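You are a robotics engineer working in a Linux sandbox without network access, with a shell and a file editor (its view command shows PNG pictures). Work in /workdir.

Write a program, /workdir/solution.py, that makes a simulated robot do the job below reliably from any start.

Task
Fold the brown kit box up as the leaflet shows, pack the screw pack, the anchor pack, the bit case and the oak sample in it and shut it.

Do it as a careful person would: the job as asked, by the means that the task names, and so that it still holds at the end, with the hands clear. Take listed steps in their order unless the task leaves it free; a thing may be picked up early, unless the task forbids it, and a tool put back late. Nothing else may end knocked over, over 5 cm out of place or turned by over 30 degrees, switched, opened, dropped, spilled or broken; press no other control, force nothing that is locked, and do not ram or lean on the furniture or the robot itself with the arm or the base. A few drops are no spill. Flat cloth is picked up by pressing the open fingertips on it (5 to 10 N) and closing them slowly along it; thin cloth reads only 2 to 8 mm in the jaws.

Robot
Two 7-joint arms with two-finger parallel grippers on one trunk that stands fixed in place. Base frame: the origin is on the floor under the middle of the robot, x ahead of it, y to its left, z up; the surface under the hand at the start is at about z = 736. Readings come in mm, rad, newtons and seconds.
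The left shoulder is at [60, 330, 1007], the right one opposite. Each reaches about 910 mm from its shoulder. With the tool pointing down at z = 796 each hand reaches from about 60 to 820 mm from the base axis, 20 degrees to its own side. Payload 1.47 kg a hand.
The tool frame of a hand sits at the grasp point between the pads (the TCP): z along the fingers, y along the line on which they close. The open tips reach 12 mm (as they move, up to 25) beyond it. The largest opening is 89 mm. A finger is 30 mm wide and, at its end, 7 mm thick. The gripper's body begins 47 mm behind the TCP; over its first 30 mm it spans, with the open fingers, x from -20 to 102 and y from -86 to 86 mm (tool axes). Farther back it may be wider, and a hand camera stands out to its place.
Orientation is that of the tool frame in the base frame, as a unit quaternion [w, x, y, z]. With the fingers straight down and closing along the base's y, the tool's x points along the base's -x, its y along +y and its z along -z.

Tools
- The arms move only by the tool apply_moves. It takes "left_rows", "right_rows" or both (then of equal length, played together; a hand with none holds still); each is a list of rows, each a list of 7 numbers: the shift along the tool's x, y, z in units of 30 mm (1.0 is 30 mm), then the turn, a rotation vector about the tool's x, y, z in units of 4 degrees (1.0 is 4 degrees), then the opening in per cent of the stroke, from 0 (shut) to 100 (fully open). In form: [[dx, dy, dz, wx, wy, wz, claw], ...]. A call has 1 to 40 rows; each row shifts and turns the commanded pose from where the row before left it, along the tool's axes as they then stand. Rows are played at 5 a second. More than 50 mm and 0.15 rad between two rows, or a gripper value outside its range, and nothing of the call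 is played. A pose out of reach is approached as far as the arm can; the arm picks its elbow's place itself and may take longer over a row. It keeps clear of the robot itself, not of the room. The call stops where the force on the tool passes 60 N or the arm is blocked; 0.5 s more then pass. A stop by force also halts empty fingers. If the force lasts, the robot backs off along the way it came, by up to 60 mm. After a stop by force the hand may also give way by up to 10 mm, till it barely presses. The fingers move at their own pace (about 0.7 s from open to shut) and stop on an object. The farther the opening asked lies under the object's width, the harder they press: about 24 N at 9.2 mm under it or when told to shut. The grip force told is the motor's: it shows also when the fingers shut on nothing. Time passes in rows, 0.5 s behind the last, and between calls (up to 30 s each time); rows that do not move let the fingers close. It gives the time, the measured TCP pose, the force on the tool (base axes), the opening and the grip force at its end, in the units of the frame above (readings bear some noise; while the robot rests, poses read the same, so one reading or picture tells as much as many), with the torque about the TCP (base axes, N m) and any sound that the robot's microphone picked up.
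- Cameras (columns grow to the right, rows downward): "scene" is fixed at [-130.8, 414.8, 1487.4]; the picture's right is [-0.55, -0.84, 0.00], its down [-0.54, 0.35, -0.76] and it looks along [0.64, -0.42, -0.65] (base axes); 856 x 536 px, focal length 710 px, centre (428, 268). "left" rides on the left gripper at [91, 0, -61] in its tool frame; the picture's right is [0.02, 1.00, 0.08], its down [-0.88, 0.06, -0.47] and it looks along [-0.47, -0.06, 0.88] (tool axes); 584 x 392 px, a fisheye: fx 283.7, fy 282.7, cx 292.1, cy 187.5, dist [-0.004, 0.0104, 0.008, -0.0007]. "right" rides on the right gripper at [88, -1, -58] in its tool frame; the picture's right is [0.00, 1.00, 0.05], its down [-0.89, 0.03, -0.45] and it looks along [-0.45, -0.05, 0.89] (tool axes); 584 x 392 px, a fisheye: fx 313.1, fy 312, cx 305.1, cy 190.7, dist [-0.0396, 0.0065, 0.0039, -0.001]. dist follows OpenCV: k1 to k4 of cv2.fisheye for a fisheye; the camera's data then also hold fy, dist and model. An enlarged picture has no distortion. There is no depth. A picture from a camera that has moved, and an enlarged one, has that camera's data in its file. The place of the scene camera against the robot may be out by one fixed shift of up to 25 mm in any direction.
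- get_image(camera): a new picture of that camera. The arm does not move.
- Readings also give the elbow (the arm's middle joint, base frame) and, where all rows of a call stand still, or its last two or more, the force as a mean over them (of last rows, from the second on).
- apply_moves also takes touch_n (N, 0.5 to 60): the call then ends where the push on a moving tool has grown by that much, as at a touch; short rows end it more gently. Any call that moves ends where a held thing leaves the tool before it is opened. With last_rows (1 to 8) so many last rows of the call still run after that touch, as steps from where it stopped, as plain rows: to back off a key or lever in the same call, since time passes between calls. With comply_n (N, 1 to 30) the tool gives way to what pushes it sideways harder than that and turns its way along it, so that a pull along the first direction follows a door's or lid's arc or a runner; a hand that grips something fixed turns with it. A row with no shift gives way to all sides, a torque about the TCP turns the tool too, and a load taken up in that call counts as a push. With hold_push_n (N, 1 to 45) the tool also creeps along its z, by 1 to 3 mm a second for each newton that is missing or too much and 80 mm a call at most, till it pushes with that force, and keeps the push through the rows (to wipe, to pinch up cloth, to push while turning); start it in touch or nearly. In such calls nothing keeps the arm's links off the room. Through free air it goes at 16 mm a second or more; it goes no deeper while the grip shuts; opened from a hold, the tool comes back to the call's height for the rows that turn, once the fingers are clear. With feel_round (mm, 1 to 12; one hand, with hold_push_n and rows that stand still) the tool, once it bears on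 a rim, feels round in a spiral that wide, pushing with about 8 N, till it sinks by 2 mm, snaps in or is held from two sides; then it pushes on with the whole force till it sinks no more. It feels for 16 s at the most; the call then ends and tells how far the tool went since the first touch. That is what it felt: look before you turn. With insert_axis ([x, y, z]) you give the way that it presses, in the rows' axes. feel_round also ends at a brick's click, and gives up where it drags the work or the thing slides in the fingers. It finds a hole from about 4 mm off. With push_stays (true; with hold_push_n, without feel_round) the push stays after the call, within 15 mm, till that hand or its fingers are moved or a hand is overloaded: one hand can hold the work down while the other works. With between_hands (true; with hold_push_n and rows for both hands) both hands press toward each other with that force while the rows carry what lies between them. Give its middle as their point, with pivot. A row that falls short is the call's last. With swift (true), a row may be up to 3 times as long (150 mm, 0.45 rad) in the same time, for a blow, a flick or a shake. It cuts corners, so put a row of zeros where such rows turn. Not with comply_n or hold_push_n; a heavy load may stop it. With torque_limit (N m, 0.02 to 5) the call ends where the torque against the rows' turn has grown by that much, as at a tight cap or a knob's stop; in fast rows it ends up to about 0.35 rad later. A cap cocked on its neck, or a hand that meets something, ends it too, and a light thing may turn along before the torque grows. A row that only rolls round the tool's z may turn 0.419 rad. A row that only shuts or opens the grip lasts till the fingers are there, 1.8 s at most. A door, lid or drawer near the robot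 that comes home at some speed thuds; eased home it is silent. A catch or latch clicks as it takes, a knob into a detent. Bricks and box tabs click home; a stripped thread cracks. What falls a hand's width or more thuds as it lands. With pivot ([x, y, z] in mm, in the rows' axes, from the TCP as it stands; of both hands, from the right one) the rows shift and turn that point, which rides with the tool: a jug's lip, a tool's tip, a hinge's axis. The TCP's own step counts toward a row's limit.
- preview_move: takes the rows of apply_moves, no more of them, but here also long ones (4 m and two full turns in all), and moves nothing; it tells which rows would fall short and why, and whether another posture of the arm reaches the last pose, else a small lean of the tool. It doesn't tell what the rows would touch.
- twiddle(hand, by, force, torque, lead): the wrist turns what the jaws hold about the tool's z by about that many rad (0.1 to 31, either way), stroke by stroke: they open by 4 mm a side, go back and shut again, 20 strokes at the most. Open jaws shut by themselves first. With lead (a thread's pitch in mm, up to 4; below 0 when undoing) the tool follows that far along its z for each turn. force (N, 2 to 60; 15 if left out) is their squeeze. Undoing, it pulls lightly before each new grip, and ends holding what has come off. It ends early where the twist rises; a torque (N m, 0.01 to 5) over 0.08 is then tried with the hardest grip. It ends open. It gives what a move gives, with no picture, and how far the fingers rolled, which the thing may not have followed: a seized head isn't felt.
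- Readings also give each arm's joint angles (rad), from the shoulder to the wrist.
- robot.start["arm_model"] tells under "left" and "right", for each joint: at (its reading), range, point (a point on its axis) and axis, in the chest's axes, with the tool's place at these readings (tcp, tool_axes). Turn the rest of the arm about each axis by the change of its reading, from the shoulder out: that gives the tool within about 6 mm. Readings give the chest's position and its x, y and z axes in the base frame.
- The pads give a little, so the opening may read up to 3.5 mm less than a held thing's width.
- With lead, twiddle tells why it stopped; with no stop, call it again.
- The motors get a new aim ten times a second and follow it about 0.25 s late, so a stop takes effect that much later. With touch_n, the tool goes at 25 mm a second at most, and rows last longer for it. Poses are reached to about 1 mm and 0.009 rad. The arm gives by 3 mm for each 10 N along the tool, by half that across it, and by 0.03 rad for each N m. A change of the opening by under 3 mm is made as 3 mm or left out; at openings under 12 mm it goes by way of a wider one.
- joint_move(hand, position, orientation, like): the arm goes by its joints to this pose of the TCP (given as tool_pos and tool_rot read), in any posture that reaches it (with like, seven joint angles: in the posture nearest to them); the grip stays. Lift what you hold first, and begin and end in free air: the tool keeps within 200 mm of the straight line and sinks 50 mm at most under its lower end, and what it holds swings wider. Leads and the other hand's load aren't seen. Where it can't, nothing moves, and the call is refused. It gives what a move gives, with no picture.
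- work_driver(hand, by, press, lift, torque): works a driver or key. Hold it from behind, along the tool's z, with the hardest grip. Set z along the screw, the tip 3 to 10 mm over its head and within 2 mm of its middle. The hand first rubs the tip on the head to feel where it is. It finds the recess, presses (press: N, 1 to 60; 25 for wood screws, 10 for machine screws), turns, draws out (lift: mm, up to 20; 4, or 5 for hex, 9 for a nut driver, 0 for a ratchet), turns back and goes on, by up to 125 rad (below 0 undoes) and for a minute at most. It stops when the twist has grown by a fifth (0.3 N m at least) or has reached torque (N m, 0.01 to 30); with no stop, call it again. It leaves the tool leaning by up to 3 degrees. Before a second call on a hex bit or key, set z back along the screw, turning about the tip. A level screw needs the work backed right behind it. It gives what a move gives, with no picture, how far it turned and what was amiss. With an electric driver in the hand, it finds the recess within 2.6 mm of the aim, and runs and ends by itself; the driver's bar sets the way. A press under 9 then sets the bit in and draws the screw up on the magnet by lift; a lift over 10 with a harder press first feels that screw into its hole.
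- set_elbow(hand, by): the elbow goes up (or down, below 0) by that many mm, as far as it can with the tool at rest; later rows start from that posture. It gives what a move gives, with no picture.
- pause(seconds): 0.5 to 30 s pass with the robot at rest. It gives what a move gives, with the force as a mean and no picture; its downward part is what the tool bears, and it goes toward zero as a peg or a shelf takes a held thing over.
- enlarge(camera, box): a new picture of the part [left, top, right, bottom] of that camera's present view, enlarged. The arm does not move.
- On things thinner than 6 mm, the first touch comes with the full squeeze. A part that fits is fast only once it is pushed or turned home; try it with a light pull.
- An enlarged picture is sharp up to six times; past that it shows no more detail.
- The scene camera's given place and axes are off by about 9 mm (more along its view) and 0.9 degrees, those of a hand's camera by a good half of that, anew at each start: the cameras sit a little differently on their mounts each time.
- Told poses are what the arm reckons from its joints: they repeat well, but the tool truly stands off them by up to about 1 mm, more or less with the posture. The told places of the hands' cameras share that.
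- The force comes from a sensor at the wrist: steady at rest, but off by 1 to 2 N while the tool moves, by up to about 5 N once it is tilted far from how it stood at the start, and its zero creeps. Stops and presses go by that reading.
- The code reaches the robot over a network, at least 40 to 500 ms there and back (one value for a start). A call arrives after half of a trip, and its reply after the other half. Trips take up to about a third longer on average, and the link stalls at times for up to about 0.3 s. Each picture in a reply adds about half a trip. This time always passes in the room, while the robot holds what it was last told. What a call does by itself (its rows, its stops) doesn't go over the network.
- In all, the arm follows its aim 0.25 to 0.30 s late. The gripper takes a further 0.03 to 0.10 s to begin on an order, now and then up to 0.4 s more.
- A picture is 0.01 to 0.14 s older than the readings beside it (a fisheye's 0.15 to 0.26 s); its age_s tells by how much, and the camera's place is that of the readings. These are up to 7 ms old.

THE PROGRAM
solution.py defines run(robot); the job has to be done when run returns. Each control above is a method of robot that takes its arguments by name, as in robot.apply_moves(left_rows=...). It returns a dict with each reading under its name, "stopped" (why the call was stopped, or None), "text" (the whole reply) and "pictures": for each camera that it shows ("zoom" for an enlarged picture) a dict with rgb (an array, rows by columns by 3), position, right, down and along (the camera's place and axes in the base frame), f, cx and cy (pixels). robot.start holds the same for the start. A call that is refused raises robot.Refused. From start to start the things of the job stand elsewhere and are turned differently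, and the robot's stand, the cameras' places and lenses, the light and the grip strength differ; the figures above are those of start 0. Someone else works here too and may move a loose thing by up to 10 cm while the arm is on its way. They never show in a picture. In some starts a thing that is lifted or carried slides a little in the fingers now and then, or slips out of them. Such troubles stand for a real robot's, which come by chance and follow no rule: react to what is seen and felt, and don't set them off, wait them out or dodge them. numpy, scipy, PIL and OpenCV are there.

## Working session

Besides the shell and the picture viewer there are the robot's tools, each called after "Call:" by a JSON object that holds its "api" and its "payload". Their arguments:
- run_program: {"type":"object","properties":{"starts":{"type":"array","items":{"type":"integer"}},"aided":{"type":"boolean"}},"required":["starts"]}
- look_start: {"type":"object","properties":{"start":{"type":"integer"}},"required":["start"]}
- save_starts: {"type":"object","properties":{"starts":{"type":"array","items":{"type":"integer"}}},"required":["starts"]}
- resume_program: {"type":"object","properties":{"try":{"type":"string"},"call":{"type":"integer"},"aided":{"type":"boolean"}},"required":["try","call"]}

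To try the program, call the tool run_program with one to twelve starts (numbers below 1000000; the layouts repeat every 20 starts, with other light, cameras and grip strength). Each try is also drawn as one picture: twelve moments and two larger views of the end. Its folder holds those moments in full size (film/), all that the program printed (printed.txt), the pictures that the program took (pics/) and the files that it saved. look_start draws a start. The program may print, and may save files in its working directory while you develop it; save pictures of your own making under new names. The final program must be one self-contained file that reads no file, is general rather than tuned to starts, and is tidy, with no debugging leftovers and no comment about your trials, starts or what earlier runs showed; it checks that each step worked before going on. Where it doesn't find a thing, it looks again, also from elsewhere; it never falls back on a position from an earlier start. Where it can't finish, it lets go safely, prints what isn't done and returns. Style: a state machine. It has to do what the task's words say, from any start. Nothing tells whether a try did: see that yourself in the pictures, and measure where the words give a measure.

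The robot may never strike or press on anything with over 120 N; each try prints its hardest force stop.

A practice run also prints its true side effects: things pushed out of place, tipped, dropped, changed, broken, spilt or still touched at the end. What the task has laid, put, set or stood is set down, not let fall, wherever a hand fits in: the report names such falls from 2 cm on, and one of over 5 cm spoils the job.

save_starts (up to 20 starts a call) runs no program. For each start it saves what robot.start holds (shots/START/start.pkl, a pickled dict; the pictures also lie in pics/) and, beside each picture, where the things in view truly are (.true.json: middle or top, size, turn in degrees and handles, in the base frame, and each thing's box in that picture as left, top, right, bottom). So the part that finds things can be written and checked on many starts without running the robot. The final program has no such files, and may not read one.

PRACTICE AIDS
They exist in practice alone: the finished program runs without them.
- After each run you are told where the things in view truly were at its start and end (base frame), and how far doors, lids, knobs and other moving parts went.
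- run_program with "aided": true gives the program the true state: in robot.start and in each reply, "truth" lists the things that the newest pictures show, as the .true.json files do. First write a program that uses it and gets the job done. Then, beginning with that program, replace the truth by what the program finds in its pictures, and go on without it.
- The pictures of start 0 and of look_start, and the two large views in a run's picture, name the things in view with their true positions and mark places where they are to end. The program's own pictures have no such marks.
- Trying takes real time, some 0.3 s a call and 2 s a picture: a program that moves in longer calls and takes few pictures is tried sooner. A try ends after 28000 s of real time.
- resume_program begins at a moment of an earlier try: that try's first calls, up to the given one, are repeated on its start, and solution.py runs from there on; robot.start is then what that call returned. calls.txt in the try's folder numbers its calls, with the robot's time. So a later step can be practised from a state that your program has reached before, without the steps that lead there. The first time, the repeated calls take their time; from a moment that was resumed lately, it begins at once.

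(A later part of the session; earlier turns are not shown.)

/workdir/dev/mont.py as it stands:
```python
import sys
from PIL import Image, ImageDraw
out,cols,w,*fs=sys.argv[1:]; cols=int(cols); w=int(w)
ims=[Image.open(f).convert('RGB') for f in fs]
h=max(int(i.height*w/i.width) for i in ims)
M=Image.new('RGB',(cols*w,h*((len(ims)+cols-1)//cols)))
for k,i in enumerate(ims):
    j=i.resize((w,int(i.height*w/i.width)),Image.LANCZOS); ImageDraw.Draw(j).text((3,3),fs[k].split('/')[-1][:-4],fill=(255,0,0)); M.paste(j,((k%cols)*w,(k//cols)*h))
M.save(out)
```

Call:
{"api": "run_program", "payload": {"starts": [330,331,332,333,334,335,336,337,338,339]}}

```text
start 330: the program ran to its end; ended at 723 s after 387 calls; force stops 0; side effects: none; picture: runs/080_start330/film.png
truly, at the start (base frame, mm): brown kit box middle [510.0, 31.0, 741.0], turned 175.0 degrees; screw pack middle [511.0, -420.0, 749.0], turned -160.0 degrees; brown kit box inside top [510.0, 29.0, 743.0], turned 175.0 degrees; anchor pack middle [487.0, -346.0, 748.0], turned 99.0 degrees; bit case middle [463.0, 323.0, 748.0], turned -118.0 degrees; oak sample middle [744.0, 393.0, 749.0], turned 161.0 degrees; brown kit box lid middle [494.0, -153.0, 741.0], turned to 0.0 degrees (shut 90.0, open 0.0); brown kit box right lid wing middle [370.0, -144.0, 741.0], turned to 0.0 degrees (shut 90.0, open 0.0); brown kit box lid flap middle [486.0, -237.0, 741.0], turned to 0.0 degrees (shut 90.0, open 0.0); brown kit box back wall middle [502.0, -63.0, 741.0], turned to -0.0 degrees (shut 90.0, open 0.0); brown kit box right back ear middle [369.0, -51.0, 741.0], turned to 0.0 degrees (shut 90.0, open 0.0); brown kit box left lid wing middle [616.0, -166.0, 741.0], turned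 to 0.0 degrees (shut 90.0, open 0.0); brown kit box right front ear middle [386.0, 142.0, 741.0], turned to -0.0 degrees (shut 90.0, open 0.0); brown kit box right side middle [377.0, 43.0, 741.0], turned to 0.0 degrees (shut 90.0, open 0.0); brown kit box left back ear middle [635.0, -75.0, 741.0], turned to 0.0 degrees (shut 90.0, open 0.0); brown kit box inner wall middle [523.0, 177.0, 741.0], turned to -0.0 degrees (shut 90.0, open 0.0)
truly, at the end (base frame, mm): brown kit box middle [486.0, 59.0, 741.0], turned -179.0 degrees; brown kit box inside top [486.0, 57.0, 743.0], turned -179.0 degrees; brown kit box wall top middle [485.0, 128.0, 787.0], turned to 86.6 degrees (shut 90.0, open 0.0); brown kit box front wall middle [485.0, 131.0, 764.0], turned to 89.3 degrees (shut 90.0, open 0.0); brown kit box back wall middle [487.0, -14.0, 764.0], turned to 87.2 degrees (shut 90.0, open 0.0); brown kit box inner wall middle [485.0, 124.0, 765.0], turned to 92.5 degrees (shut 90.0, open 0.0); brown kit box lid flap middle [485.0, 120.0, 765.0], turned to 85.8 degrees (shut 90.0, open 0.0); brown kit box lid middle [486.0, 52.0, 785.0], turned to 93.8 degrees (shut 90.0, open 0.0); brown kit box left lid wing middle [593.0, 56.0, 768.0], turned to 90.3 degrees (shut 90.0, open 0.0); brown kit box right lid wing middle [380.0, 53.0, 768.0], turned to 89.9 degrees (shut 90.0, open 0.0); brown kit box right side middle [375.0, 57.0, 764.0], turned to 89.3 degrees (shut 90.0, open 0.0); brown kit box left side middle [597.0, 61.0, 764.0], turned to 89.3 degrees (shut 90.0, open 0.0)
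truly, parts that move: brown kit box lid turns from 90 (shut) to 0 (open) degrees: 0 at the start, -0.2 to 93.8 on the way, 93.8 at the end; brown kit box right lid wing turns from 90 (shut) to 0 (open) degrees: 0 at the start, -0.4 to 167.3 on the way, 89.9 at the end; brown kit box lid flap turns from 90 (shut) to 0 (open) degrees: 0 at the start, -0.7 to 104.1 on the way, 85.8 at the end; brown kit box back wall turns from 90 (shut) to 0 (open) degrees: -0 at the start, -0 to 90.6 on the way, 87.2 at the end; brown kit box right back ear turns from 90 (shut) to 0 (open) degrees: 0 at the start, 0 to 158.2 on the way, 89.3 at the end; brown kit box left lid wing turns from 90 (shut) to 0 (open) degrees: 0 at the start, 0 to 169 on the way, 90.3 at the end; brown kit box right front ear turns from 90 (shut) to 0 (open) degrees: -0 at the start, -0 to 151.4 on the way, 89.6 at the end; brown kit box right side turns from 90 (shut) to 0 (open) degrees: 0 at the start, 0 to 133.7 on the way, 89.3 at the end

start 331: the program ran to its end; ended at 672 s after 393 calls; force stops 0; side effects: none; picture: runs/080_start331/film.png
truly, at the start (base frame, mm): brown kit box middle [419.0, 63.0, 747.0], turned 161.0 degrees; screw pack middle [346.0, -322.0, 755.0], turned -138.0 degrees; brown kit box inside top [418.0, 61.0, 749.0], turned 161.0 degrees; anchor pack middle [547.0, 476.0, 755.0], turned -121.0 degrees; bit case middle [476.0, -296.0, 755.0], turned -20.0 degrees; oak sample middle [425.0, 338.0, 755.0], turned -11.0 degrees; brown kit box left lid wing middle [463.0, -156.0, 747.0], turned to 0.0 degrees (shut 90.0, open 0.0); brown kit box wall top middle [459.0, 180.0, 747.0], turned to -0.0 degrees (shut 90.0, open 0.0); brown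 kit box inner wall middle [467.0, 204.0, 747.0], turned to 0.0 degrees (shut 90.0, open 0.0); brown kit box front wall middle [451.0, 155.0, 747.0], turned to -0.0 degrees (shut 90.0, open 0.0); brown kit box left back ear middle [503.0, -68.0, 747.0], turned to 0.0 degrees (shut 90.0, open 0.0); brown kit box right front ear middle [336.0, 198.0, 747.0], turned to -0.0 degrees (shut 90.0, open 0.0); leaflet middle [741.0, 27.0, 878.0], turned -85.0 degrees; brown kit box right side middle [303.0, 103.0, 747.0], turned to 0.0 degrees (shut 90.0, open 0.0); brown kit box left front ear middle [567.0, 119.0, 747.0], turned to -0.0 degrees (shut 90.0, open 0.0); brown kit box left side middle [535.0, 23.0, 747.0], turned to 0.0 degrees (shut 90.0, open 0.0)
truly, at the end (base frame, mm): brown kit box middle [408.0, 68.0, 747.0], turned -179.0 degrees; brown kit box wall top middle [406.0, 140.0, 792.0], turned to 90.3 degrees (shut 90.0, open 0.0); brown kit box front wall middle [406.0, 143.0, 770.0], turned to 89.3 degrees (shut 90.0, open 0.0); brown kit box back wall middle [410.0, -8.0, 770.0], turned to 87.2 degrees (shut 90.0, open 0.0); brown kit box inner wall middle [406.0, 136.0, 770.0], turned to 88.8 degrees (shut 90.0, open 0.0); brown kit box lid flap middle [406.0, 132.0, 772.0], turned to 86.2 degrees (shut 90.0, open 0.0); brown kit box lid middle [408.0, 61.0, 791.0], turned to 93.4 degrees (shut 90.0, open 0.0); brown kit box right lid wing middle [313.0, 61.0, 774.0], turned to 92.1 degrees (shut 90.0, open 0.0); brown kit box right side middle [307.0, 65.0, 770.0], turned to 89.6 degrees (shut 90.0, open 0.0); brown kit box left side middle [508.0, 70.0, 770.0], turned to 89.4 degrees (shut 90.0, open 0.0); leaflet middle [741.0, 27.0, 878.0], turned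 -85.0 degrees
truly, parts that move: brown kit box left lid wing turns from 90 (shut) to 0 (open) degrees: 0 at the start, 0 to 168.6 on the way, 91.5 at the end; brown kit box wall top turns from 90 (shut) to 0 (open) degrees: -0 at the start, -1.3 to 98.6 on the way, 90.3 at the end; brown kit box inner wall turns from 90 (shut) to 0 (open) degrees: 0 at the start, -1.1 to 99.2 on the way, 88.8 at the end; brown kit box front wall turns from 90 (shut) to 0 (open) degrees: -0 at the start, -0 to 90.6 on the way, 89.3 at the end; brown kit box left back ear turns from 90 (shut) to 0 (open) degrees: 0 at the start, -0.5 to 156.5 on the way, 89.3 at the end; brown kit box right front ear turns from 90 (shut) to 0 (open) degrees: -0 at the start, -0 to 152.8 on the way, 89.6 at the end; brown kit box right side turns from 90 (shut) to 0 (open) degrees: 0 at the start, 0 to 134 on the way, 89.6 at the end; brown kit box left front ear turns from 90 (shut) to 0 (open) degrees: -0 at the start, -0.6 to 150.1 on the way, 89.6 at the end

start 332: the program ran to its end; ended at 828 s after 414 calls; force stops 0; side effects: none; picture: runs/080_start332/film.png
truly, at the start (base frame, mm): brown kit box middle [437.0, 38.0, 743.0], turned -154.0 degrees; screw pack middle [438.0, -348.0, 751.0], turned -27.0 degrees; brown kit box inside top [438.0, 37.0, 745.0], turned -154.0 degrees; anchor pack middle [322.0, 370.0, 751.0], turned -51.0 degrees; bit case middle [649.0, -270.0, 750.0], turned 107.0 degrees; oak sample middle [413.0, 350.0, 751.0], turned -86.0 degrees; brown kit box inner wall middle [371.0, 171.0, 743.0], turned to -0.0 degrees (shut 90.0, open 0.0); brown kit box wall top middle [383.0, 147.0, 743.0], turned to -0.0 degrees (shut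 90.0, open 0.0); brown kit box front wall middle [395.0, 123.0, 743.0], turned to -0.0 degrees (shut 90.0, open 0.0); brown kit box left front ear middle [514.0, 187.0, 743.0], turned to -0.0 degrees (shut 90.0, open 0.0); brown kit box right lid wing middle [409.0, -185.0, 743.0], turned to 0.0 degrees (shut 90.0, open 0.0); brown kit box lid middle [519.0, -126.0, 743.0], turned to -0.0 degrees (shut 90.0, open 0.0); brown kit box right back ear middle [358.0, -106.0, 743.0], turned to 0.0 degrees (shut 90.0, open 0.0); brown kit box back wall middle [480.0, -47.0, 743.0], turned to -0.0 degrees (shut 90.0, open 0.0); brown kit box left side middle [558.0, 98.0, 743.0], turned to 0.0 degrees (shut 90.0, open 0.0); brown kit box lid flap middle [557.0, -203.0, 743.0], turned to 0.0 degrees (shut 90.0, open 0.0)
truly, at the end (base frame, mm): brown kit box wall top middle [436.0, 135.0, 791.0], turned to 89.5 degrees (shut 90.0, open 0.0); brown kit box front wall middle [436.0, 138.0, 768.0], turned to 89.4 degrees (shut 90.0, open 0.0); brown kit box inner wall middle [436.0, 131.0, 768.0], turned to 89.7 degrees (shut 90.0, open 0.0); brown kit box lid flap middle [437.0, 127.0, 770.0], turned to 86.1 degrees (shut 90.0, open 0.0); brown kit box back wall middle [440.0, -4.0, 768.0], turned to 87.4 degrees (shut 90.0, open 0.0); brown kit box lid middle [438.0, 61.0, 790.0], turned to 93.5 degrees (shut 90.0, open 0.0); brown kit box right side middle [327.0, 65.0, 768.0], turned to 89.6 degrees (shut 90.0, open 0.0); brown kit box left side middle [549.0, 71.0, 768.0], turned to 89.3 degrees (shut 90.0, open 0.0); leaflet middle [769.0, 174.0, 875.0], turned -74.0 degrees
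truly, parts that move: brown kit box inner wall turns from 90 (shut) to 0 (open) degrees: -0 at the start, -0.9 to 99.9 on the way, 89.7 at the end; brown kit box wall top turns from 90 (shut) to 0 (open) degrees: -0 at the start, -1.3 to 98.5 on the way, 89.5 at the end; brown kit box front wall turns from 90 (shut) to 0 (open) degrees: -0 at the start, -0 to 90.6 on the way, 89.4 at the end; brown kit box left front ear turns from 90 (shut) to 0 (open) degrees: -0 at the start, -0.6 to 149.3 on the way, 89.6 at the end; brown kit box right lid wing turns from 90 (shut) to 0 (open) degrees: 0 at the start, 0 to 168.5 on the way, 87.8 at the end; brown kit box lid turns from 90 (shut) to 0 (open) degrees: -0 at the start, -0.2 to 93.5 on the way, 93.5 at the end; brown kit box right back ear turns from 90 (shut) to 0 (open) degrees: 0 at the start, 0 to 157.1 on the way, 89.4 at the end; brown kit box back wall turns from 90 (shut) to 0 (open) degrees: -0 at the start, -0 to 90.6 on the way, 87.4 at the end

start 333: the program ran to its end; ended at 745 s after 395 calls; force stops 0; side effects: none; picture: runs/080_start333/film.png
truly, at the start (base frame, mm): brown kit box middle [493.0, 67.0, 735.0], turned -174.0 degrees; screw pack middle [482.0, 463.0, 743.0], turned -119.0 degrees; brown kit box inside top [494.0, 65.0, 737.0], turned -174.0 degrees; anchor pack middle [396.0, -290.0, 743.0], turned -78.0 degrees; bit case middle [557.0, -358.0, 742.0], turned 82.0 degrees; oak sample middle [589.0, 476.0, 743.0], turned 94.0 degrees; brown kit box right lid wing middle [404.0, -164.0, 735.0], turned to 0.0 degrees (shut 90.0, open 0.0); brown kit box inner wall middle [476.0, 235.0, 735.0], turned to -0.0 degrees (shut 90.0, open 0.0); brown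 kit box lid middle [516.0, -149.0, 735.0], turned to 0.0 degrees (shut 90.0, open 0.0); brown kit box wall top middle [479.0, 206.0, 735.0], turned to -0.0 degrees (shut 90.0, open 0.0); brown kit box right back ear middle [382.0, -56.0, 735.0], turned to 0.0 degrees (shut 90.0, open 0.0); brown kit box lid flap middle [527.0, -249.0, 735.0], turned to 0.0 degrees (shut 90.0, open 0.0); brown kit box front wall middle [482.0, 177.0, 735.0], turned to -0.0 degrees (shut 90.0, open 0.0); brown kit box back wall middle [505.0, -44.0, 735.0], turned to -0.0 degrees (shut 90.0, open 0.0); brown kit box right front ear middle [359.0, 163.0, 735.0], turned to -0.0 degrees (shut 90.0, open 0.0); brown kit box left lid wing middle [629.0, -140.0, 735.0], turned to 0.0 degrees (shut 90.0, open 0.0)
truly, at the end (base frame, mm): brown kit box wall top middle [487.0, 160.0, 788.0], turned to 88.1 degrees (shut 90.0, open 0.0); brown kit box front wall middle [487.0, 163.0, 762.0], turned to 89.5 degrees (shut 90.0, open 0.0); brown kit box back wall middle [487.0, -8.0, 762.0], turned to 87.6 degrees (shut 90.0, open 0.0); brown kit box inner wall middle [487.0, 156.0, 762.0], turned to 91.1 degrees (shut 90.0, open 0.0); brown kit box lid flap middle [487.0, 151.0, 764.0], turned to 86.7 degrees (shut 90.0, open 0.0); brown kit box lid middle [487.0, 71.0, 787.0], turned to 93.0 degrees (shut 90.0, open 0.0); brown kit box left lid wing middle [579.0, 74.0, 766.0], turned to 93.3 degrees (shut 90.0, open 0.0); brown kit box right lid wing middle [395.0, 74.0, 766.0], turned to 93.6 degrees (shut 90.0, open 0.0); brown kit box left side middle [584.0, 78.0, 762.0], turned to 89.4 degrees (shut 90.0, open 0.0); brown kit box right side middle [389.0, 78.0, 762.0], turned to 89.4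 degrees (shut 90.0, open 0.0)
truly, parts that move: brown kit box right lid wing turns from 90 (shut) to 0 (open) degrees: 0 at the start, -0.6 to 171.1 on the way, 93.6 at the end; brown kit box inner wall turns from 90 (shut) to 0 (open) degrees: -0 at the start, -1.6 to 110.1 on the way, 91.1 at the end; brown kit box lid turns from 90 (shut) to 0 (open) degrees: 0 at the start, -1 to 93 on the way, 93 at the end; brown kit box wall top turns from 90 (shut) to 0 (open) degrees: -0 at the start, -0 to 98.2 on the way, 88.1 at the end; brown kit box right back ear turns from 90 (shut) to 0 (open) degrees: 0 at the start, -1.4 to 159.5 on the way, 89.5 at the end; brown kit box lid flap turns from 90 (shut) to 0 (open) degrees: 0 at the start, -1.1 to 108.4 on the way, 86.7 at the end; brown kit box front wall turns from 90 (shut) to 0 (open) degrees: -0 at the start, -0 to 90.5 on the way, 89.5 at the end; brown kit box back wall turns from 90 (shut) to 0 (open) degrees: -0 at the start, -0 to 90.5 on the way, 87.6 at the end

start 334: the program ran to its end; ended at 790 s after 405 calls; force stops 0; side effects: none; picture: runs/080_start334/film.png
truly, at the start (base frame, mm): brown kit box middle [507.0, 134.0, 740.0], turned -153.0 degrees; screw pack middle [526.0, -232.0, 748.0], turned -161.0 degrees; brown kit box inside top [508.0, 132.0, 742.0], turned -153.0 degrees; anchor pack middle [606.0, 598.0, 748.0], turned 33.0 degrees; bit case middle [612.0, -270.0, 748.0], turned 109.0 degrees; oak sample middle [389.0, 486.0, 748.0], turned -158.0 degrees; brown kit box right lid wing middle [492.0, -102.0, 740.0], turned to 0.0 degrees (shut 90.0, open 0.0); brown kit box right back ear middle [437.0, -17.0, 740.0], turned to 0.0 degrees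 (shut 90.0, open 0.0); brown kit box inner wall middle [434.0, 275.0, 740.0], turned to -0.0 degrees (shut 90.0, open 0.0); brown kit box wall top middle [447.0, 250.0, 740.0], turned to -0.0 degrees (shut 90.0, open 0.0); brown kit box front wall middle [460.0, 225.0, 740.0], turned to -0.0 degrees (shut 90.0, open 0.0); brown kit box lid middle [598.0, -44.0, 740.0], turned to 0.0 degrees (shut 90.0, open 0.0); brown kit box back wall middle [554.0, 43.0, 740.0], turned to -0.0 degrees (shut 90.0, open 0.0); brown kit box right side middle [390.0, 73.0, 740.0], turned to 0.0 degrees (shut 90.0, open 0.0); brown kit box right front ear middle [343.0, 166.0, 740.0], turned to -0.0 degrees (shut 90.0, open 0.0); brown kit box left front ear middle [576.0, 286.0, 740.0], turned to -0.0 degrees (shut 90.0, open 0.0)
truly, at the end (base frame, mm): brown kit box inside top [461.0, 112.0, 742.0], turned 180.0 degrees; brown kit box wall top middle [461.0, 188.0, 791.0], turned to 87.2 degrees (shut 90.0, open 0.0); brown kit box front wall middle [461.0, 191.0, 766.0], turned to 89.4 degrees (shut 90.0, open 0.0); brown kit box back wall middle [460.0, 36.0, 766.0], turned to 87.6 degrees (shut 90.0, open 0.0); brown kit box inner wall middle [461.0, 184.0, 766.0], turned to 92.0 degrees (shut 90.0, open 0.0); brown kit box lid flap middle [461.0, 180.0, 768.0], turned to 86.4 degrees (shut 90.0, open 0.0); brown kit box lid middle [461.0, 107.0, 790.0], turned to 93.4 degrees (shut 90.0, open 0.0); brown kit box right lid wing middle [360.0, 110.0, 770.0], turned to 92.8 degrees (shut 90.0, open 0.0); brown kit box right side middle [354.0, 114.0, 766.0], turned to 89.4 degrees (shut 90.0, open 0.0); brown kit box left side middle [567.0, 114.0, 766.0], turned to 89.4 degrees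 (shut 90.0, open 0.0); leaflet middle [839.0, 242.0, 872.0], turned -102.0 degrees
truly, parts that move: brown kit box right lid wing turns from 90 (shut) to 0 (open) degrees: 0 at the start, -0.4 to 171 on the way, 92.8 at the end; brown kit box right back ear turns from 90 (shut) to 0 (open) degrees: 0 at the start, -0.7 to 157.5 on the way, 89.5 at the end; brown kit box inner wall turns from 90 (shut) to 0 (open) degrees: -0 at the start, -1.8 to 108.9 on the way, 92 at the end; brown kit box wall top turns from 90 (shut) to 0 (open) degrees: -0 at the start, -1 to 98.4 on the way, 87.2 at the end; brown kit box front wall turns from 90 (shut) to 0 (open) degrees: -0 at the start, -0 to 92.8 on the way, 89.4 at the end; brown kit box lid turns from 90 (shut) to 0 (open) degrees: 0 at the start, -0.5 to 93.4 on the way, 93.4 at the end; brown kit box back wall turns from 90 (shut) to 0 (open) degrees: -0 at the start, -0 to 90.5 on the way, 87.6 at the end; brown kit box right side turns from 90 (shut) to 0 (open) degrees: 0 at the start, 0 to 134.6 on the way, 89.4 at the end

start 335: the program ran to its end; ended at 698 s after 371 calls; force stops 0; side effects: none; picture: runs/080_start335/film.png
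truly, at the start (base frame, mm): brown kit box middle [496.0, 125.0, 736.0], turned -169.0 degrees; screw pack middle [578.0, 429.0, 744.0], turned -114.0 degrees; brown kit box inside top [496.0, 123.0, 738.0], turned -169.0 degrees; anchor pack middle [559.0, 605.0, 744.0], turned 2.0 degrees; bit case middle [356.0, -214.0, 744.0], turned 88.0 degrees; oak sample middle [529.0, -341.0, 744.0], turned -179.0 degrees; brown kit box right back ear middle [389.0, -1.0, 736.0], turned to 0.0 degrees (shut 90.0, open 0.0); brown kit box right lid wing middle [419.0, -98.0, 736.0], turned to 0.0 degrees (shut 90.0, open 0.0); brown kit box inner wall middle [465.0, 281.0, 736.0], turned to -0.0 degrees (shut 90.0, open 0.0); brown kit box back wall middle [516.0, 24.0, 736.0], turned to -0.0 degrees (shut 90.0, open 0.0); brown kit box right side middle [369.0, 100.0, 736.0], turned to 0.0 degrees (shut 90.0, open 0.0); brown kit box lid middle [535.0, -72.0, 736.0], turned to 0.0 degrees (shut 90.0, open 0.0); brown kit box wall top middle [470.0, 254.0, 736.0], turned to -0.0 degrees (shut 90.0, open 0.0); brown kit box front wall middle [476.0, 226.0, 736.0], turned to -0.0 degrees (shut 90.0, open 0.0); brown kit box left front ear middle [602.0, 253.0, 736.0], turned to -0.0 degrees (shut 90.0, open 0.0); brown kit box lid flap middle [553.0, -164.0, 736.0], turned to 0.0 degrees (shut 90.0, open 0.0)
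truly, at the end (base frame, mm): brown kit box wall top middle [512.0, 148.0, 786.0], turned to 88.8 degrees (shut 90.0, open 0.0); brown kit box front wall middle [512.0, 151.0, 761.0], turned to 89.4 degrees (shut 90.0, open 0.0); brown kit box back wall middle [514.0, -7.0, 761.0], turned to 87.5 degrees (shut 90.0, open 0.0); brown kit box inner wall middle [512.0, 144.0, 762.0], turned to 90.3 degrees (shut 90.0, open 0.0); brown kit box lid flap middle [512.0, 139.0, 765.0], turned to 87.0 degrees (shut 90.0, open 0.0); brown kit box lid middle [513.0, 65.0, 785.0], turned to 92.7 degrees (shut 90.0, open 0.0); brown kit box left lid wing middle [613.0, 70.0, 766.0], turned to 89.6 degrees (shut 90.0, open 0.0); brown kit box left side middle [618.0, 74.0, 761.0], turned to 89.2 degrees (shut 90.0, open 0.0); brown kit box right side middle [409.0, 71.0, 761.0], turned to 89.3 degrees (shut 90.0, open 0.0); leaflet middle [822.0, 93.0, 868.0], turned -87.0 degrees
truly, parts that move: brown kit box right back ear turns from 90 (shut) to 0 (open) degrees: 0 at the start, -0.1 to 157.2 on the way, 89.4 at the end; brown kit box right lid wing turns from 90 (shut) to 0 (open) degrees: 0 at the start, -1 to 171.1 on the way, 93.2 at the end; brown kit box inner wall turns from 90 (shut) to 0 (open) degrees: -0 at the start, -0.8 to 102.3 on the way, 90.3 at the end; brown kit box back wall turns from 90 (shut) to 0 (open) degrees: -0 at the start, -0 to 90.5 on the way, 87.5 at the end; brown kit box right side turns from 90 (shut) to 0 (open) degrees: 0 at the start, 0 to 133.5 on the way, 89.3 at the end; brown kit box lid turns from 90 (shut) to 0 (open) degrees: 0 at the start, -0.5 to 92.7 on the way, 92.7 at the end; brown kit box wall top turns from 90 (shut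) to 0 (open) degrees: -0 at the start, -0 to 98.3 on the way, 88.8 at the end; brown kit box front wall turns from 90 (shut) to 0 (open) degrees: -0 at the start, -0 to 90.5 on the way, 89.4 at the end

start 336: the program ran to its end; ended at 743 s after 411 calls; force stops 0; side effects: none; picture: runs/080_start336/film.png
truly, at the start (base frame, mm): brown kit box middle [414.0, 149.0, 751.0], turned 174.0 degrees; screw pack middle [674.0, -204.0, 758.0], turned 66.0 degrees; brown kit box inside top [414.0, 147.0, 753.0], turned 174.0 degrees; anchor pack middle [637.0, 389.0, 759.0], turned 37.0 degrees; bit case middle [465.0, -331.0, 758.0], turned -6.0 degrees; oak sample middle [522.0, 517.0, 759.0], turned 113.0 degrees; brown kit box inner wall middle [431.0, 309.0, 751.0], turned to -0.0 degrees (shut 90.0, open 0.0); brown kit box wall top middle [428.0, 280.0, 751.0], turned to -0.0 degrees (shut 90.0, open 0.0); brown kit box front wall middle [425.0, 251.0, 751.0], turned to -0.0 degrees (shut 90.0, open 0.0); brown kit box left lid wing middle [519.0, -66.0, 751.0], turned to 0.0 degrees (shut 90.0, open 0.0); brown kit box lid middle [394.0, -50.0, 751.0], turned to 0.0 degrees (shut 90.0, open 0.0); brown kit box lid flap middle [384.0, -142.0, 751.0], turned to 0.0 degrees (shut 90.0, open 0.0); brown kit box left front ear middle [561.0, 239.0, 751.0], turned to -0.0 degrees (shut 90.0, open 0.0); brown kit box back wall middle [404.0, 47.0, 751.0], turned to -0.0 degrees (shut 90.0, open 0.0); brown kit box left back ear middle [540.0, 34.0, 751.0], turned to 0.0 degrees (shut 90.0, open 0.0); brown kit box right front ear middle [289.0, 267.0, 751.0], turned to -0.0 degrees (shut 90.0, open 0.0)
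truly, at the end (base frame, mm): brown kit box middle [399.0, 80.0, 751.0], turned -179.0 degrees; brown kit box wall top middle [397.0, 153.0, 803.0], turned to 89.3 degrees (shut 90.0, open 0.0); brown kit box front wall middle [397.0, 157.0, 777.0], turned to 89.5 degrees (shut 90.0, open 0.0); brown kit box back wall middle [401.0, 4.0, 777.0], turned to 89.1 degrees (shut 90.0, open 0.0); brown kit box inner wall middle [397.0, 150.0, 778.0], turned to 89.9 degrees (shut 90.0, open 0.0); brown kit box lid flap middle [397.0, 146.0, 777.0], turned to 87.5 degrees (shut 90.0, open 0.0); brown kit box lid middle [399.0, 74.0, 801.0], turned to 92.6 degrees (shut 90.0, open 0.0); brown kit box right lid wing middle [294.0, 74.0, 781.0], turned to 94.2 degrees (shut 90.0, open 0.0); brown kit box right side middle [288.0, 77.0, 777.0], turned to 89.5 degrees (shut 90.0, open 0.0); brown kit box left side middle [510.0, 83.0, 777.0], turned to 89.4 degrees (shut 90.0, open 0.0); leaflet middle [740.0, 118.0, 882.0], turned -79.0 degrees
truly, parts that move: brown kit box inner wall turns from 90 (shut) to 0 (open) degrees: -0 at the start, -1.3 to 108.3 on the way, 89.9 at the end; brown kit box wall top turns from 90 (shut) to 0 (open) degrees: -0 at the start, -1.1 to 98.5 on the way, 89.3 at the end; brown kit box front wall turns from 90 (shut) to 0 (open) degrees: -0 at the start, -0 to 92.2 on the way, 89.5 at the end; brown kit box left lid wing turns from 90 (shut) to 0 (open) degrees: 0 at the start, 0 to 172 on the way, 94.3 at the end; brown kit box lid turns from 90 (shut) to 0 (open) degrees: 0 at the start, -0.5 to 92.6 on the way, 92.6 at the end; brown kit box lid flap turns from 90 (shut) to 0 (open) degrees: 0 at the start, -0.3 to 104 on the way,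 87.5 at the end; brown kit box left front ear turns from 90 (shut) to 0 (open) degrees: -0 at the start, -0.2 to 151.3 on the way, 89.6 at the end; brown kit box back wall turns from 90 (shut) to 0 (open) degrees: -0 at the start, -0.1 to 90.5 on the way, 89.1 at the end

start 337: the program ran to its end; ended at 1154 s after 536 calls; force stops 0; side effects: none; picture: runs/080_start337/film.png
truly, at the start (base frame, mm): brown kit box middle [430.0, 271.0, 734.0], turned -171.0 degrees; screw pack middle [633.0, -189.0, 741.0], turned 149.0 degrees; brown kit box inside top [430.0, 270.0, 735.0], turned -171.0 degrees; anchor pack middle [365.0, 520.0, 742.0], turned -167.0 degrees; bit case middle [411.0, -159.0, 740.0], turned 18.0 degrees; oak sample middle [646.0, 513.0, 741.0], turned -22.0 degrees; brown kit box lid flap middle [471.0, -1.0, 734.0], turned to 0.0 degrees (shut 90.0, open 0.0); brown kit box lid middle [458.0, 85.0, 734.0], turned to 0.0 degrees (shut 90.0, open 0.0); brown kit box right lid wing middle [339.0, 64.0, 734.0], turned to 0.0 degrees (shut 90.0, open 0.0); brown kit box left lid wing middle [579.0, 100.0, 734.0], turned to 0.0 degrees (shut 90.0, open 0.0); brown kit box back wall middle [445.0, 176.0, 734.0], turned to -0.0 degrees (shut 90.0, open 0.0); brown kit box wall top middle [412.0, 393.0, 734.0], turned to -0.0 degrees (shut 90.0, open 0.0); brown kit box inner wall middle [408.0, 417.0, 734.0], turned to 0.0 degrees (shut 90.0, open 0.0); brown kit box front wall middle [416.0, 367.0, 734.0], turned to -0.0 degrees (shut 90.0, open 0.0); brown kit box right back ear middle [315.0, 157.0, 734.0], turned to 0.0 degrees (shut 90.0, open 0.0); brown kit box left back ear middle [574.0, 196.0, 734.0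], turned to 0.0 degrees (shut 90.0, open 0.0)
truly, at the end (base frame, mm): brown kit box middle [443.0, 199.0, 734.0], turned -179.0 degrees; brown kit box wall top middle [441.0, 270.0, 778.0], turned to 88.5 degrees (shut 90.0, open 0.0); brown kit box front wall middle [441.0, 274.0, 756.0], turned to 89.3 degrees (shut 90.0, open 0.0); brown kit box back wall middle [445.0, 124.0, 756.0], turned to 87.2 degrees (shut 90.0, open 0.0); brown kit box inner wall middle [441.0, 267.0, 757.0], turned to 90.6 degrees (shut 90.0, open 0.0); brown kit box lid flap middle [442.0, 262.0, 756.0], turned to 85.1 degrees (shut 90.0, open 0.0); brown kit box lid middle [443.0, 192.0, 776.0], turned to 94.5 degrees (shut 90.0, open 0.0); brown kit box right lid wing middle [338.0, 192.0, 759.0], turned to 89.8 degrees (shut 90.0, open 0.0); brown kit box right side middle [334.0, 196.0, 756.0], turned to 89.6 degrees (shut 90.0, open 0.0); brown kit box left side middle [552.0, 202.0, 756.0], turned to 89.4 degrees (shut 90.0, open 0.0)
truly, parts that move: brown kit box lid flap turns from 90 (shut) to 0 (open) degrees: 0 at the start, -1.2 to 103 on the way, 85.1 at the end; brown kit box lid turns from 90 (shut) to 0 (open) degrees: 0 at the start, -0.2 to 94.5 on the way, 94.5 at the end; brown kit box right lid wing turns from 90 (shut) to 0 (open) degrees: 0 at the start, -0.9 to 167 on the way, 89.8 at the end; brown kit box left lid wing turns from 90 (shut) to 0 (open) degrees: 0 at the start, 0 to 163 on the way, 87.7 at the end; brown kit box back wall turns from 90 (shut) to 0 (open) degrees: -0 at the start, -0 to 90.6 on the way, 87.2 at the end; brown kit box wall top turns from 90 (shut) to 0 (open) degrees: -0 at the start, -0.9 to 98.4 on the way, 88.5 at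 the end; brown kit box inner wall turns from 90 (shut) to 0 (open) degrees: 0 at the start, -1 to 107.3 on the way, 90.6 at the end; brown kit box front wall turns from 90 (shut) to 0 (open) degrees: -0 at the start, -0 to 90.6 on the way, 89.3 at the end

start 338: the program ran to its end; ended at 754 s after 416 calls; force stops 0; side effects: none; picture: runs/080_start338/film.png
truly, at the start (base frame, mm): brown kit box middle [536.0, 81.0, 750.0], turned 162.0 degrees; screw pack middle [611.0, 435.0, 758.0], turned 98.0 degrees; brown kit box inside top [535.0, 80.0, 752.0], turned 162.0 degrees; anchor pack middle [577.0, -334.0, 758.0], turned 127.0 degrees; bit case middle [733.0, -324.0, 758.0], turned 10.0 degrees; oak sample middle [753.0, 338.0, 758.0], turned -70.0 degrees; brown kit box right front ear middle [443.0, 219.0, 750.0], turned to -0.0 degrees (shut 90.0, open 0.0); brown kit box wall top middle [574.0, 201.0, 750.0], turned to -0.0 degrees (shut 90.0, open 0.0); brown kit box inner wall middle [582.0, 226.0, 750.0], turned to 0.0 degrees (shut 90.0, open 0.0); brown kit box front wall middle [566.0, 176.0, 750.0], turned to -0.0 degrees (shut 90.0, open 0.0); brown kit box right side middle [412.0, 121.0, 750.0], turned to 0.0 degrees (shut 90.0, open 0.0); brown kit box lid flap middle [450.0, -188.0, 750.0], turned to 0.0 degrees (shut 90.0, open 0.0); brown kit box lid middle [477.0, -102.0, 750.0], turned to -0.0 degrees (shut 90.0, open 0.0); brown kit box right lid wing middle [362.0, -69.0, 750.0], turned to 0.0 degrees (shut 90.0, open 0.0); brown kit box left front ear middle [690.0, 140.0, 750.0], turned to -0.0 degrees (shut 90.0, open 0.0); brown kit box left lid wing middle [590.0, -142.0, 750.0], turned to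 0.0 degrees (shut 90.0, open 0.0)
truly, at the end (base frame, mm): brown kit box wall top middle [507.0, 160.0, 797.0], turned to 87.7 degrees (shut 90.0, open 0.0); brown kit box front wall middle [506.0, 164.0, 774.0], turned to 89.4 degrees (shut 90.0, open 0.0); brown kit box back wall middle [514.0, 11.0, 773.0], turned to 87.3 degrees (shut 90.0, open 0.0); brown kit box inner wall middle [507.0, 157.0, 774.0], turned to 91.4 degrees (shut 90.0, open 0.0); brown kit box lid flap middle [507.0, 152.0, 775.0], turned to 85.9 degrees (shut 90.0, open 0.0); brown kit box lid middle [511.0, 80.0, 795.0], turned to 93.7 degrees (shut 90.0, open 0.0); brown kit box left lid wing middle [612.0, 88.0, 778.0], turned to 91.1 degrees (shut 90.0, open 0.0); brown kit box right side middle [404.0, 82.0, 774.0], turned to 89.3 degrees (shut 90.0, open 0.0); brown kit box left side middle [617.0, 93.0, 774.0], turned to 89.3 degrees (shut 90.0, open 0.0)
truly, parts that move: brown kit box right front ear turns from 90 (shut) to 0 (open) degrees: -0 at the start, -1.2 to 150.9 on the way, 89.6 at the end; brown kit box wall top turns from 90 (shut) to 0 (open) degrees: -0 at the start, -1 to 98.4 on the way, 87.7 at the end; brown kit box inner wall turns from 90 (shut) to 0 (open) degrees: 0 at the start, -1.2 to 109 on the way, 91.4 at the end; brown kit box front wall turns from 90 (shut) to 0 (open) degrees: -0 at the start, -0 to 90.6 on the way, 89.4 at the end; brown kit box right side turns from 90 (shut) to 0 (open) degrees: 0 at the start, 0 to 134.8 on the way, 89.3 at the end; brown kit box lid flap turns from 90 (shut) to 0 (open) degrees: 0 at the start, -0.7 to 105.1 on the way, 85.9 at the end; brown kit box lid turns from 90 (shut) to 0 (open) degrees: -0 at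 the start, -0.4 to 93.7 on the way, 93.7 at the end; brown kit box right lid wing turns from 90 (shut) to 0 (open) degrees: 0 at the start, -0.7 to 171.1 on the way, 92.8 at the end

start 339: the program ran to its end; ended at 810 s after 414 calls; force stops 0; side effects: none; picture: runs/080_start339/film.png
truly, at the start (base frame, mm): brown kit box middle [410.0, 166.0, 740.0], turned 169.0 degrees; screw pack middle [589.0, 433.0, 748.0], turned -69.0 degrees; brown kit box inside top [410.0, 165.0, 742.0], turned 169.0 degrees; anchor pack middle [465.0, -294.0, 748.0], turned -85.0 degrees; bit case middle [363.0, -195.0, 747.0], turned 153.0 degrees; oak sample middle [589.0, 560.0, 748.0], turned 90.0 degrees; brown kit box left lid wing middle [485.0, -65.0, 740.0], turned to 0.0 degrees (shut 90.0, open 0.0); brown kit box lid middle [371.0, -40.0, 740.0], turned to 0.0 degrees (shut 90.0, open 0.0); brown kit box lid flap middle [352.0, -136.0, 740.0], turned to 0.0 degrees (shut 90.0, open 0.0); brown kit box left back ear middle [515.0, 37.0, 740.0], turned to 0.0 degrees (shut 90.0, open 0.0); brown kit box back wall middle [390.0, 61.0, 740.0], turned to -0.0 degrees (shut 90.0, open 0.0); brown kit box right lid wing middle [255.0, -21.0, 740.0], turned to 0.0 degrees (shut 90.0, open 0.0); brown kit box front wall middle [431.0, 272.0, 740.0], turned to -0.0 degrees (shut 90.0, open 0.0); brown kit box right front ear middle [306.0, 297.0, 740.0], turned to -0.0 degrees (shut 90.0, open 0.0); brown kit box wall top middle [436.0, 300.0, 740.0], turned to -0.0 degrees (shut 90.0, open 0.0); brown kit box left side middle [536.0, 142.0, 740.0], turned to 0.0 degrees (shut 90.0, open 0.0)
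truly, at the end (base frame, mm): brown kit box inside top [437.0, 183.0, 742.0], turned -177.0 degrees; brown kit box wall top middle [433.0, 265.0, 790.0], turned to 88.6 degrees (shut 90.0, open 0.0); brown kit box front wall middle [433.0, 268.0, 765.0], turned to 89.4 degrees (shut 90.0, open 0.0); brown kit box back wall middle [441.0, 102.0, 765.0], turned to 87.6 degrees (shut 90.0, open 0.0); brown kit box inner wall middle [433.0, 261.0, 766.0], turned to 90.5 degrees (shut 90.0, open 0.0); brown kit box lid middle [437.0, 178.0, 787.0], turned to 94.8 degrees (shut 90.0, open 0.0); brown kit box right lid wing middle [340.0, 176.0, 768.0], turned to 91.4 degrees (shut 90.0, open 0.0); brown kit box right side middle [334.0, 180.0, 765.0], turned to 89.7 degrees (shut 90.0, open 0.0); brown kit box left side middle [539.0, 190.0, 765.0], turned to 89.7 degrees (shut 90.0, open 0.0); leaflet middle [758.0, 128.0, 872.0], turned -90.0 degrees
truly, parts that move: brown kit box left lid wing turns from 90 (shut) to 0 (open) degrees: 0 at the start, 0 to 170.5 on the way, 92.9 at the end; brown kit box lid turns from 90 (shut) to 0 (open) degrees: 0 at the start, -0.8 to 94.8 on the way, 94.8 at the end; brown kit box lid flap turns from 90 (shut) to 0 (open) degrees: 0 at the start, -1.2 to 105.9 on the way, 84.9 at the end; brown kit box left back ear turns from 90 (shut) to 0 (open) degrees: 0 at the start, -0.8 to 155.3 on the way, 89.5 at the end; brown kit box back wall turns from 90 (shut) to 0 (open) degrees: -0 at the start, -0 to 90.5 on the way, 87.6 at the end; brown kit box right lid wing turns from 90 (shut) to 0 (open) degrees: 0 at the start, -0.8 to 168.1 on the way, 91.4 at the end; brown kit box front wall turns from 90 (shut) to 0 (open) degrees: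 -0 at the start, -0 to 92.7 on the way, 89.4 at the end; brown kit box right front ear turns from 90 (shut) to 0 (open) degrees: -0 at the start, -0.8 to 153.3 on the way, 89.6 at the end
```

```bash
cd /workdir; for d in runs/080_*; do echo -n "${d: -3}[$(cat $d/printed.txt)] "; done; python3 dev/mont.py /tmp/m5.png 5 330 $(for d in runs/080_*; do ls $d/pics/*.png | tail -3 | head -1; done); python3 dev/mont.py /tmp/m6.png 7 230 $(ls runs/080_start337/pics/*.png | tail -38 | head -35); grep get_image runs/080_start337/calls.txt | awk '{printf "%s ",$1}'
```

```text
330[] 331[] 332[] 333[] 334[] 335[] 336[] 337[] 338[] 339[] 5 6 8 9 12 13 16 17 26 28 41 43 55 57 62 64 77 79 91 93 98 100 107 109 110 122 124 129 131 140 142 143 164 167 174 176 211 214 226 229 277 280 284 286 289 291 298 299 318 319 324 325 331 332 334 335 347 348 350 351 355 356 361 362 364 365 369 373 375 384 385 395 398 400 413 414 419 421 428 429 440 442 454 455 462 464 472 473 484 486 494 495 502 504 532 535 
```

View /tmp/m5.png

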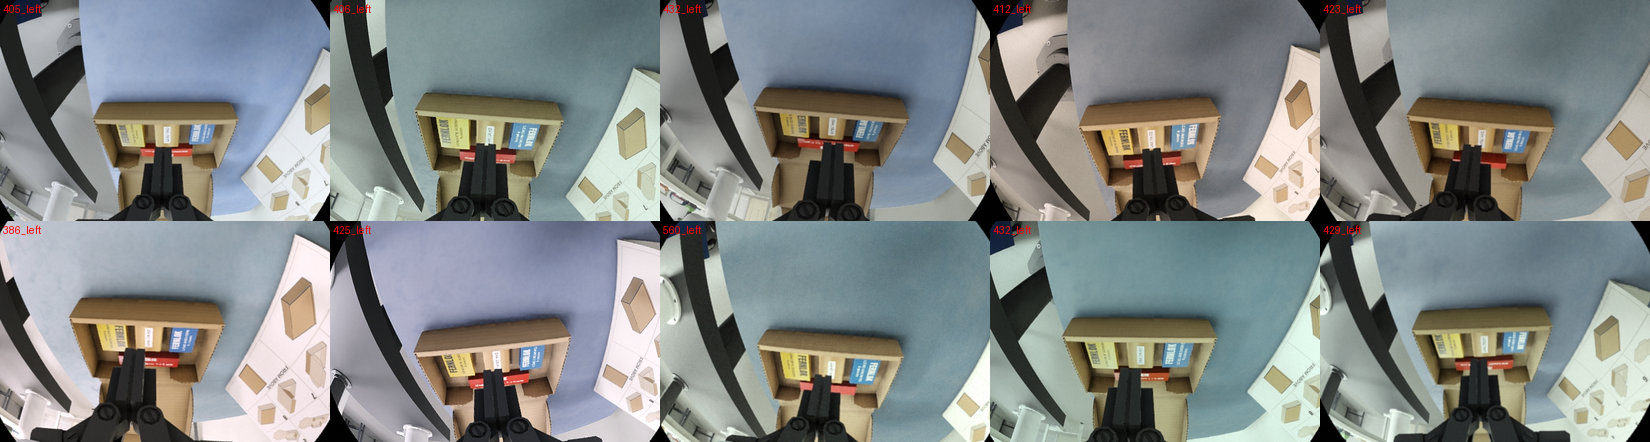

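View /tmp/m6.png

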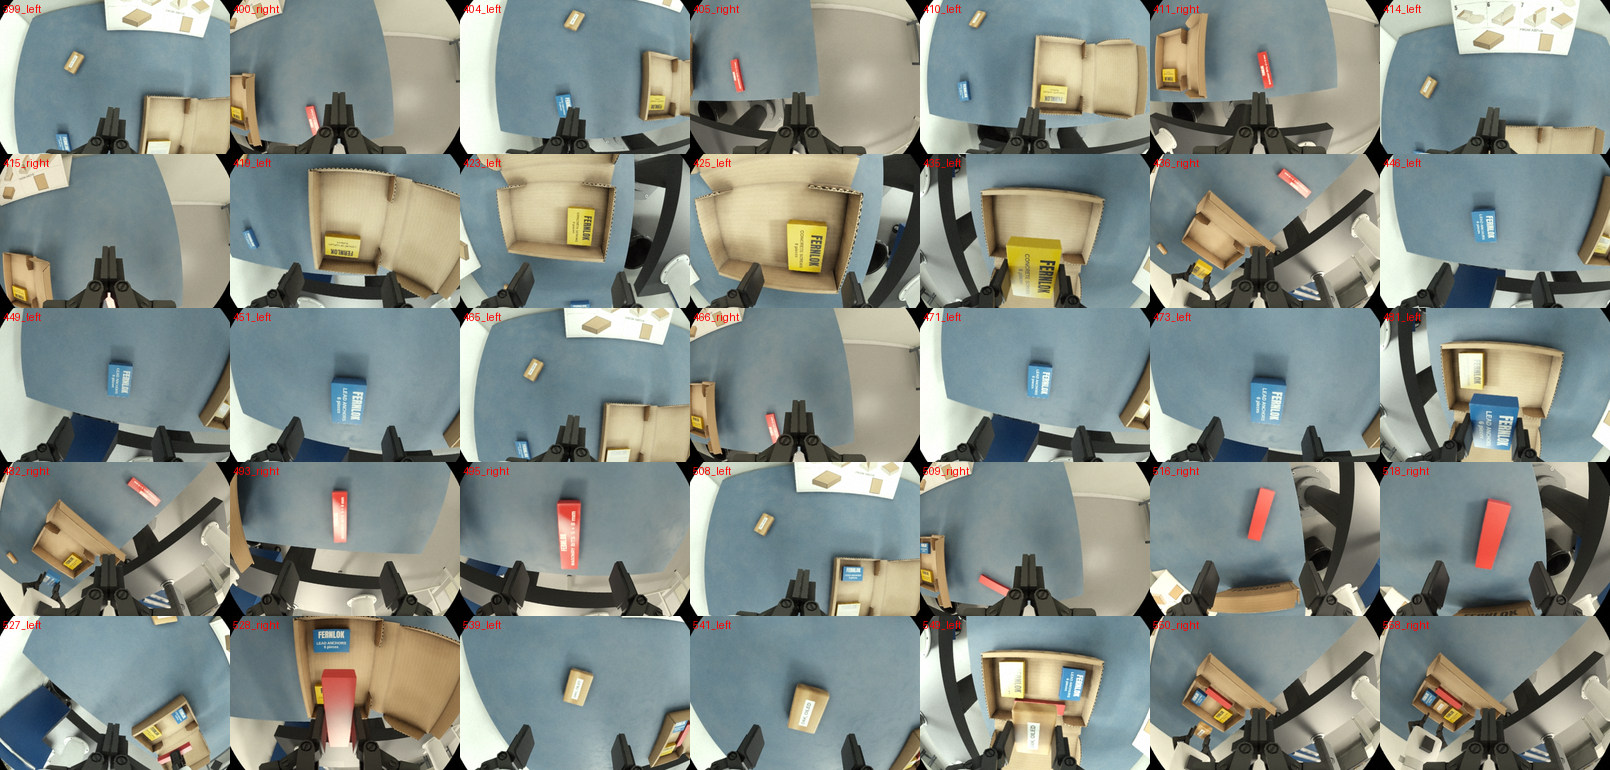

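```bash
cd /workdir && diff -r src dev/src_080 -x __pycache__ && echo same_src; ls -la solution.py; ls runs/080_start330; for d in runs/080_start33*; do echo "== $d: $(wc -l < $d/calls.txt) calls, $(grep -c get_image $d/calls.txt) images, printed: $(wc -c < $d/printed.txt)"; done; python3 -m py_compile solution.py && echo compiles; grep -n "open(\|pickle\|truth\|imwrite\|np.save\|np.load" solution.py
```

```text
same_src
-rw-r--r-- 1 agent agent 82610 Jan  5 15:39 solution.py
calls.txt
film
film.png
pics
printed.txt
solution.py
== runs/080_start330: 387 calls, 61 images, printed: 0
== runs/080_start331: 393 calls, 61 images, printed: 0
== runs/080_start332: 414 calls, 62 images, printed: 0
== runs/080_start333: 395 calls, 62 images, printed: 0
== runs/080_start334: 405 calls, 64 images, printed: 0
== runs/080_start335: 371 calls, 58 images, printed: 0
== runs/080_start336: 411 calls, 63 images, printed: 0
== runs/080_start337: 536 calls, 96 images, printed: 0
== runs/080_start338: 416 calls, 66 images, printed: 0
== runs/080_start339: 414 calls, 65 images, printed: 0
compiles
```

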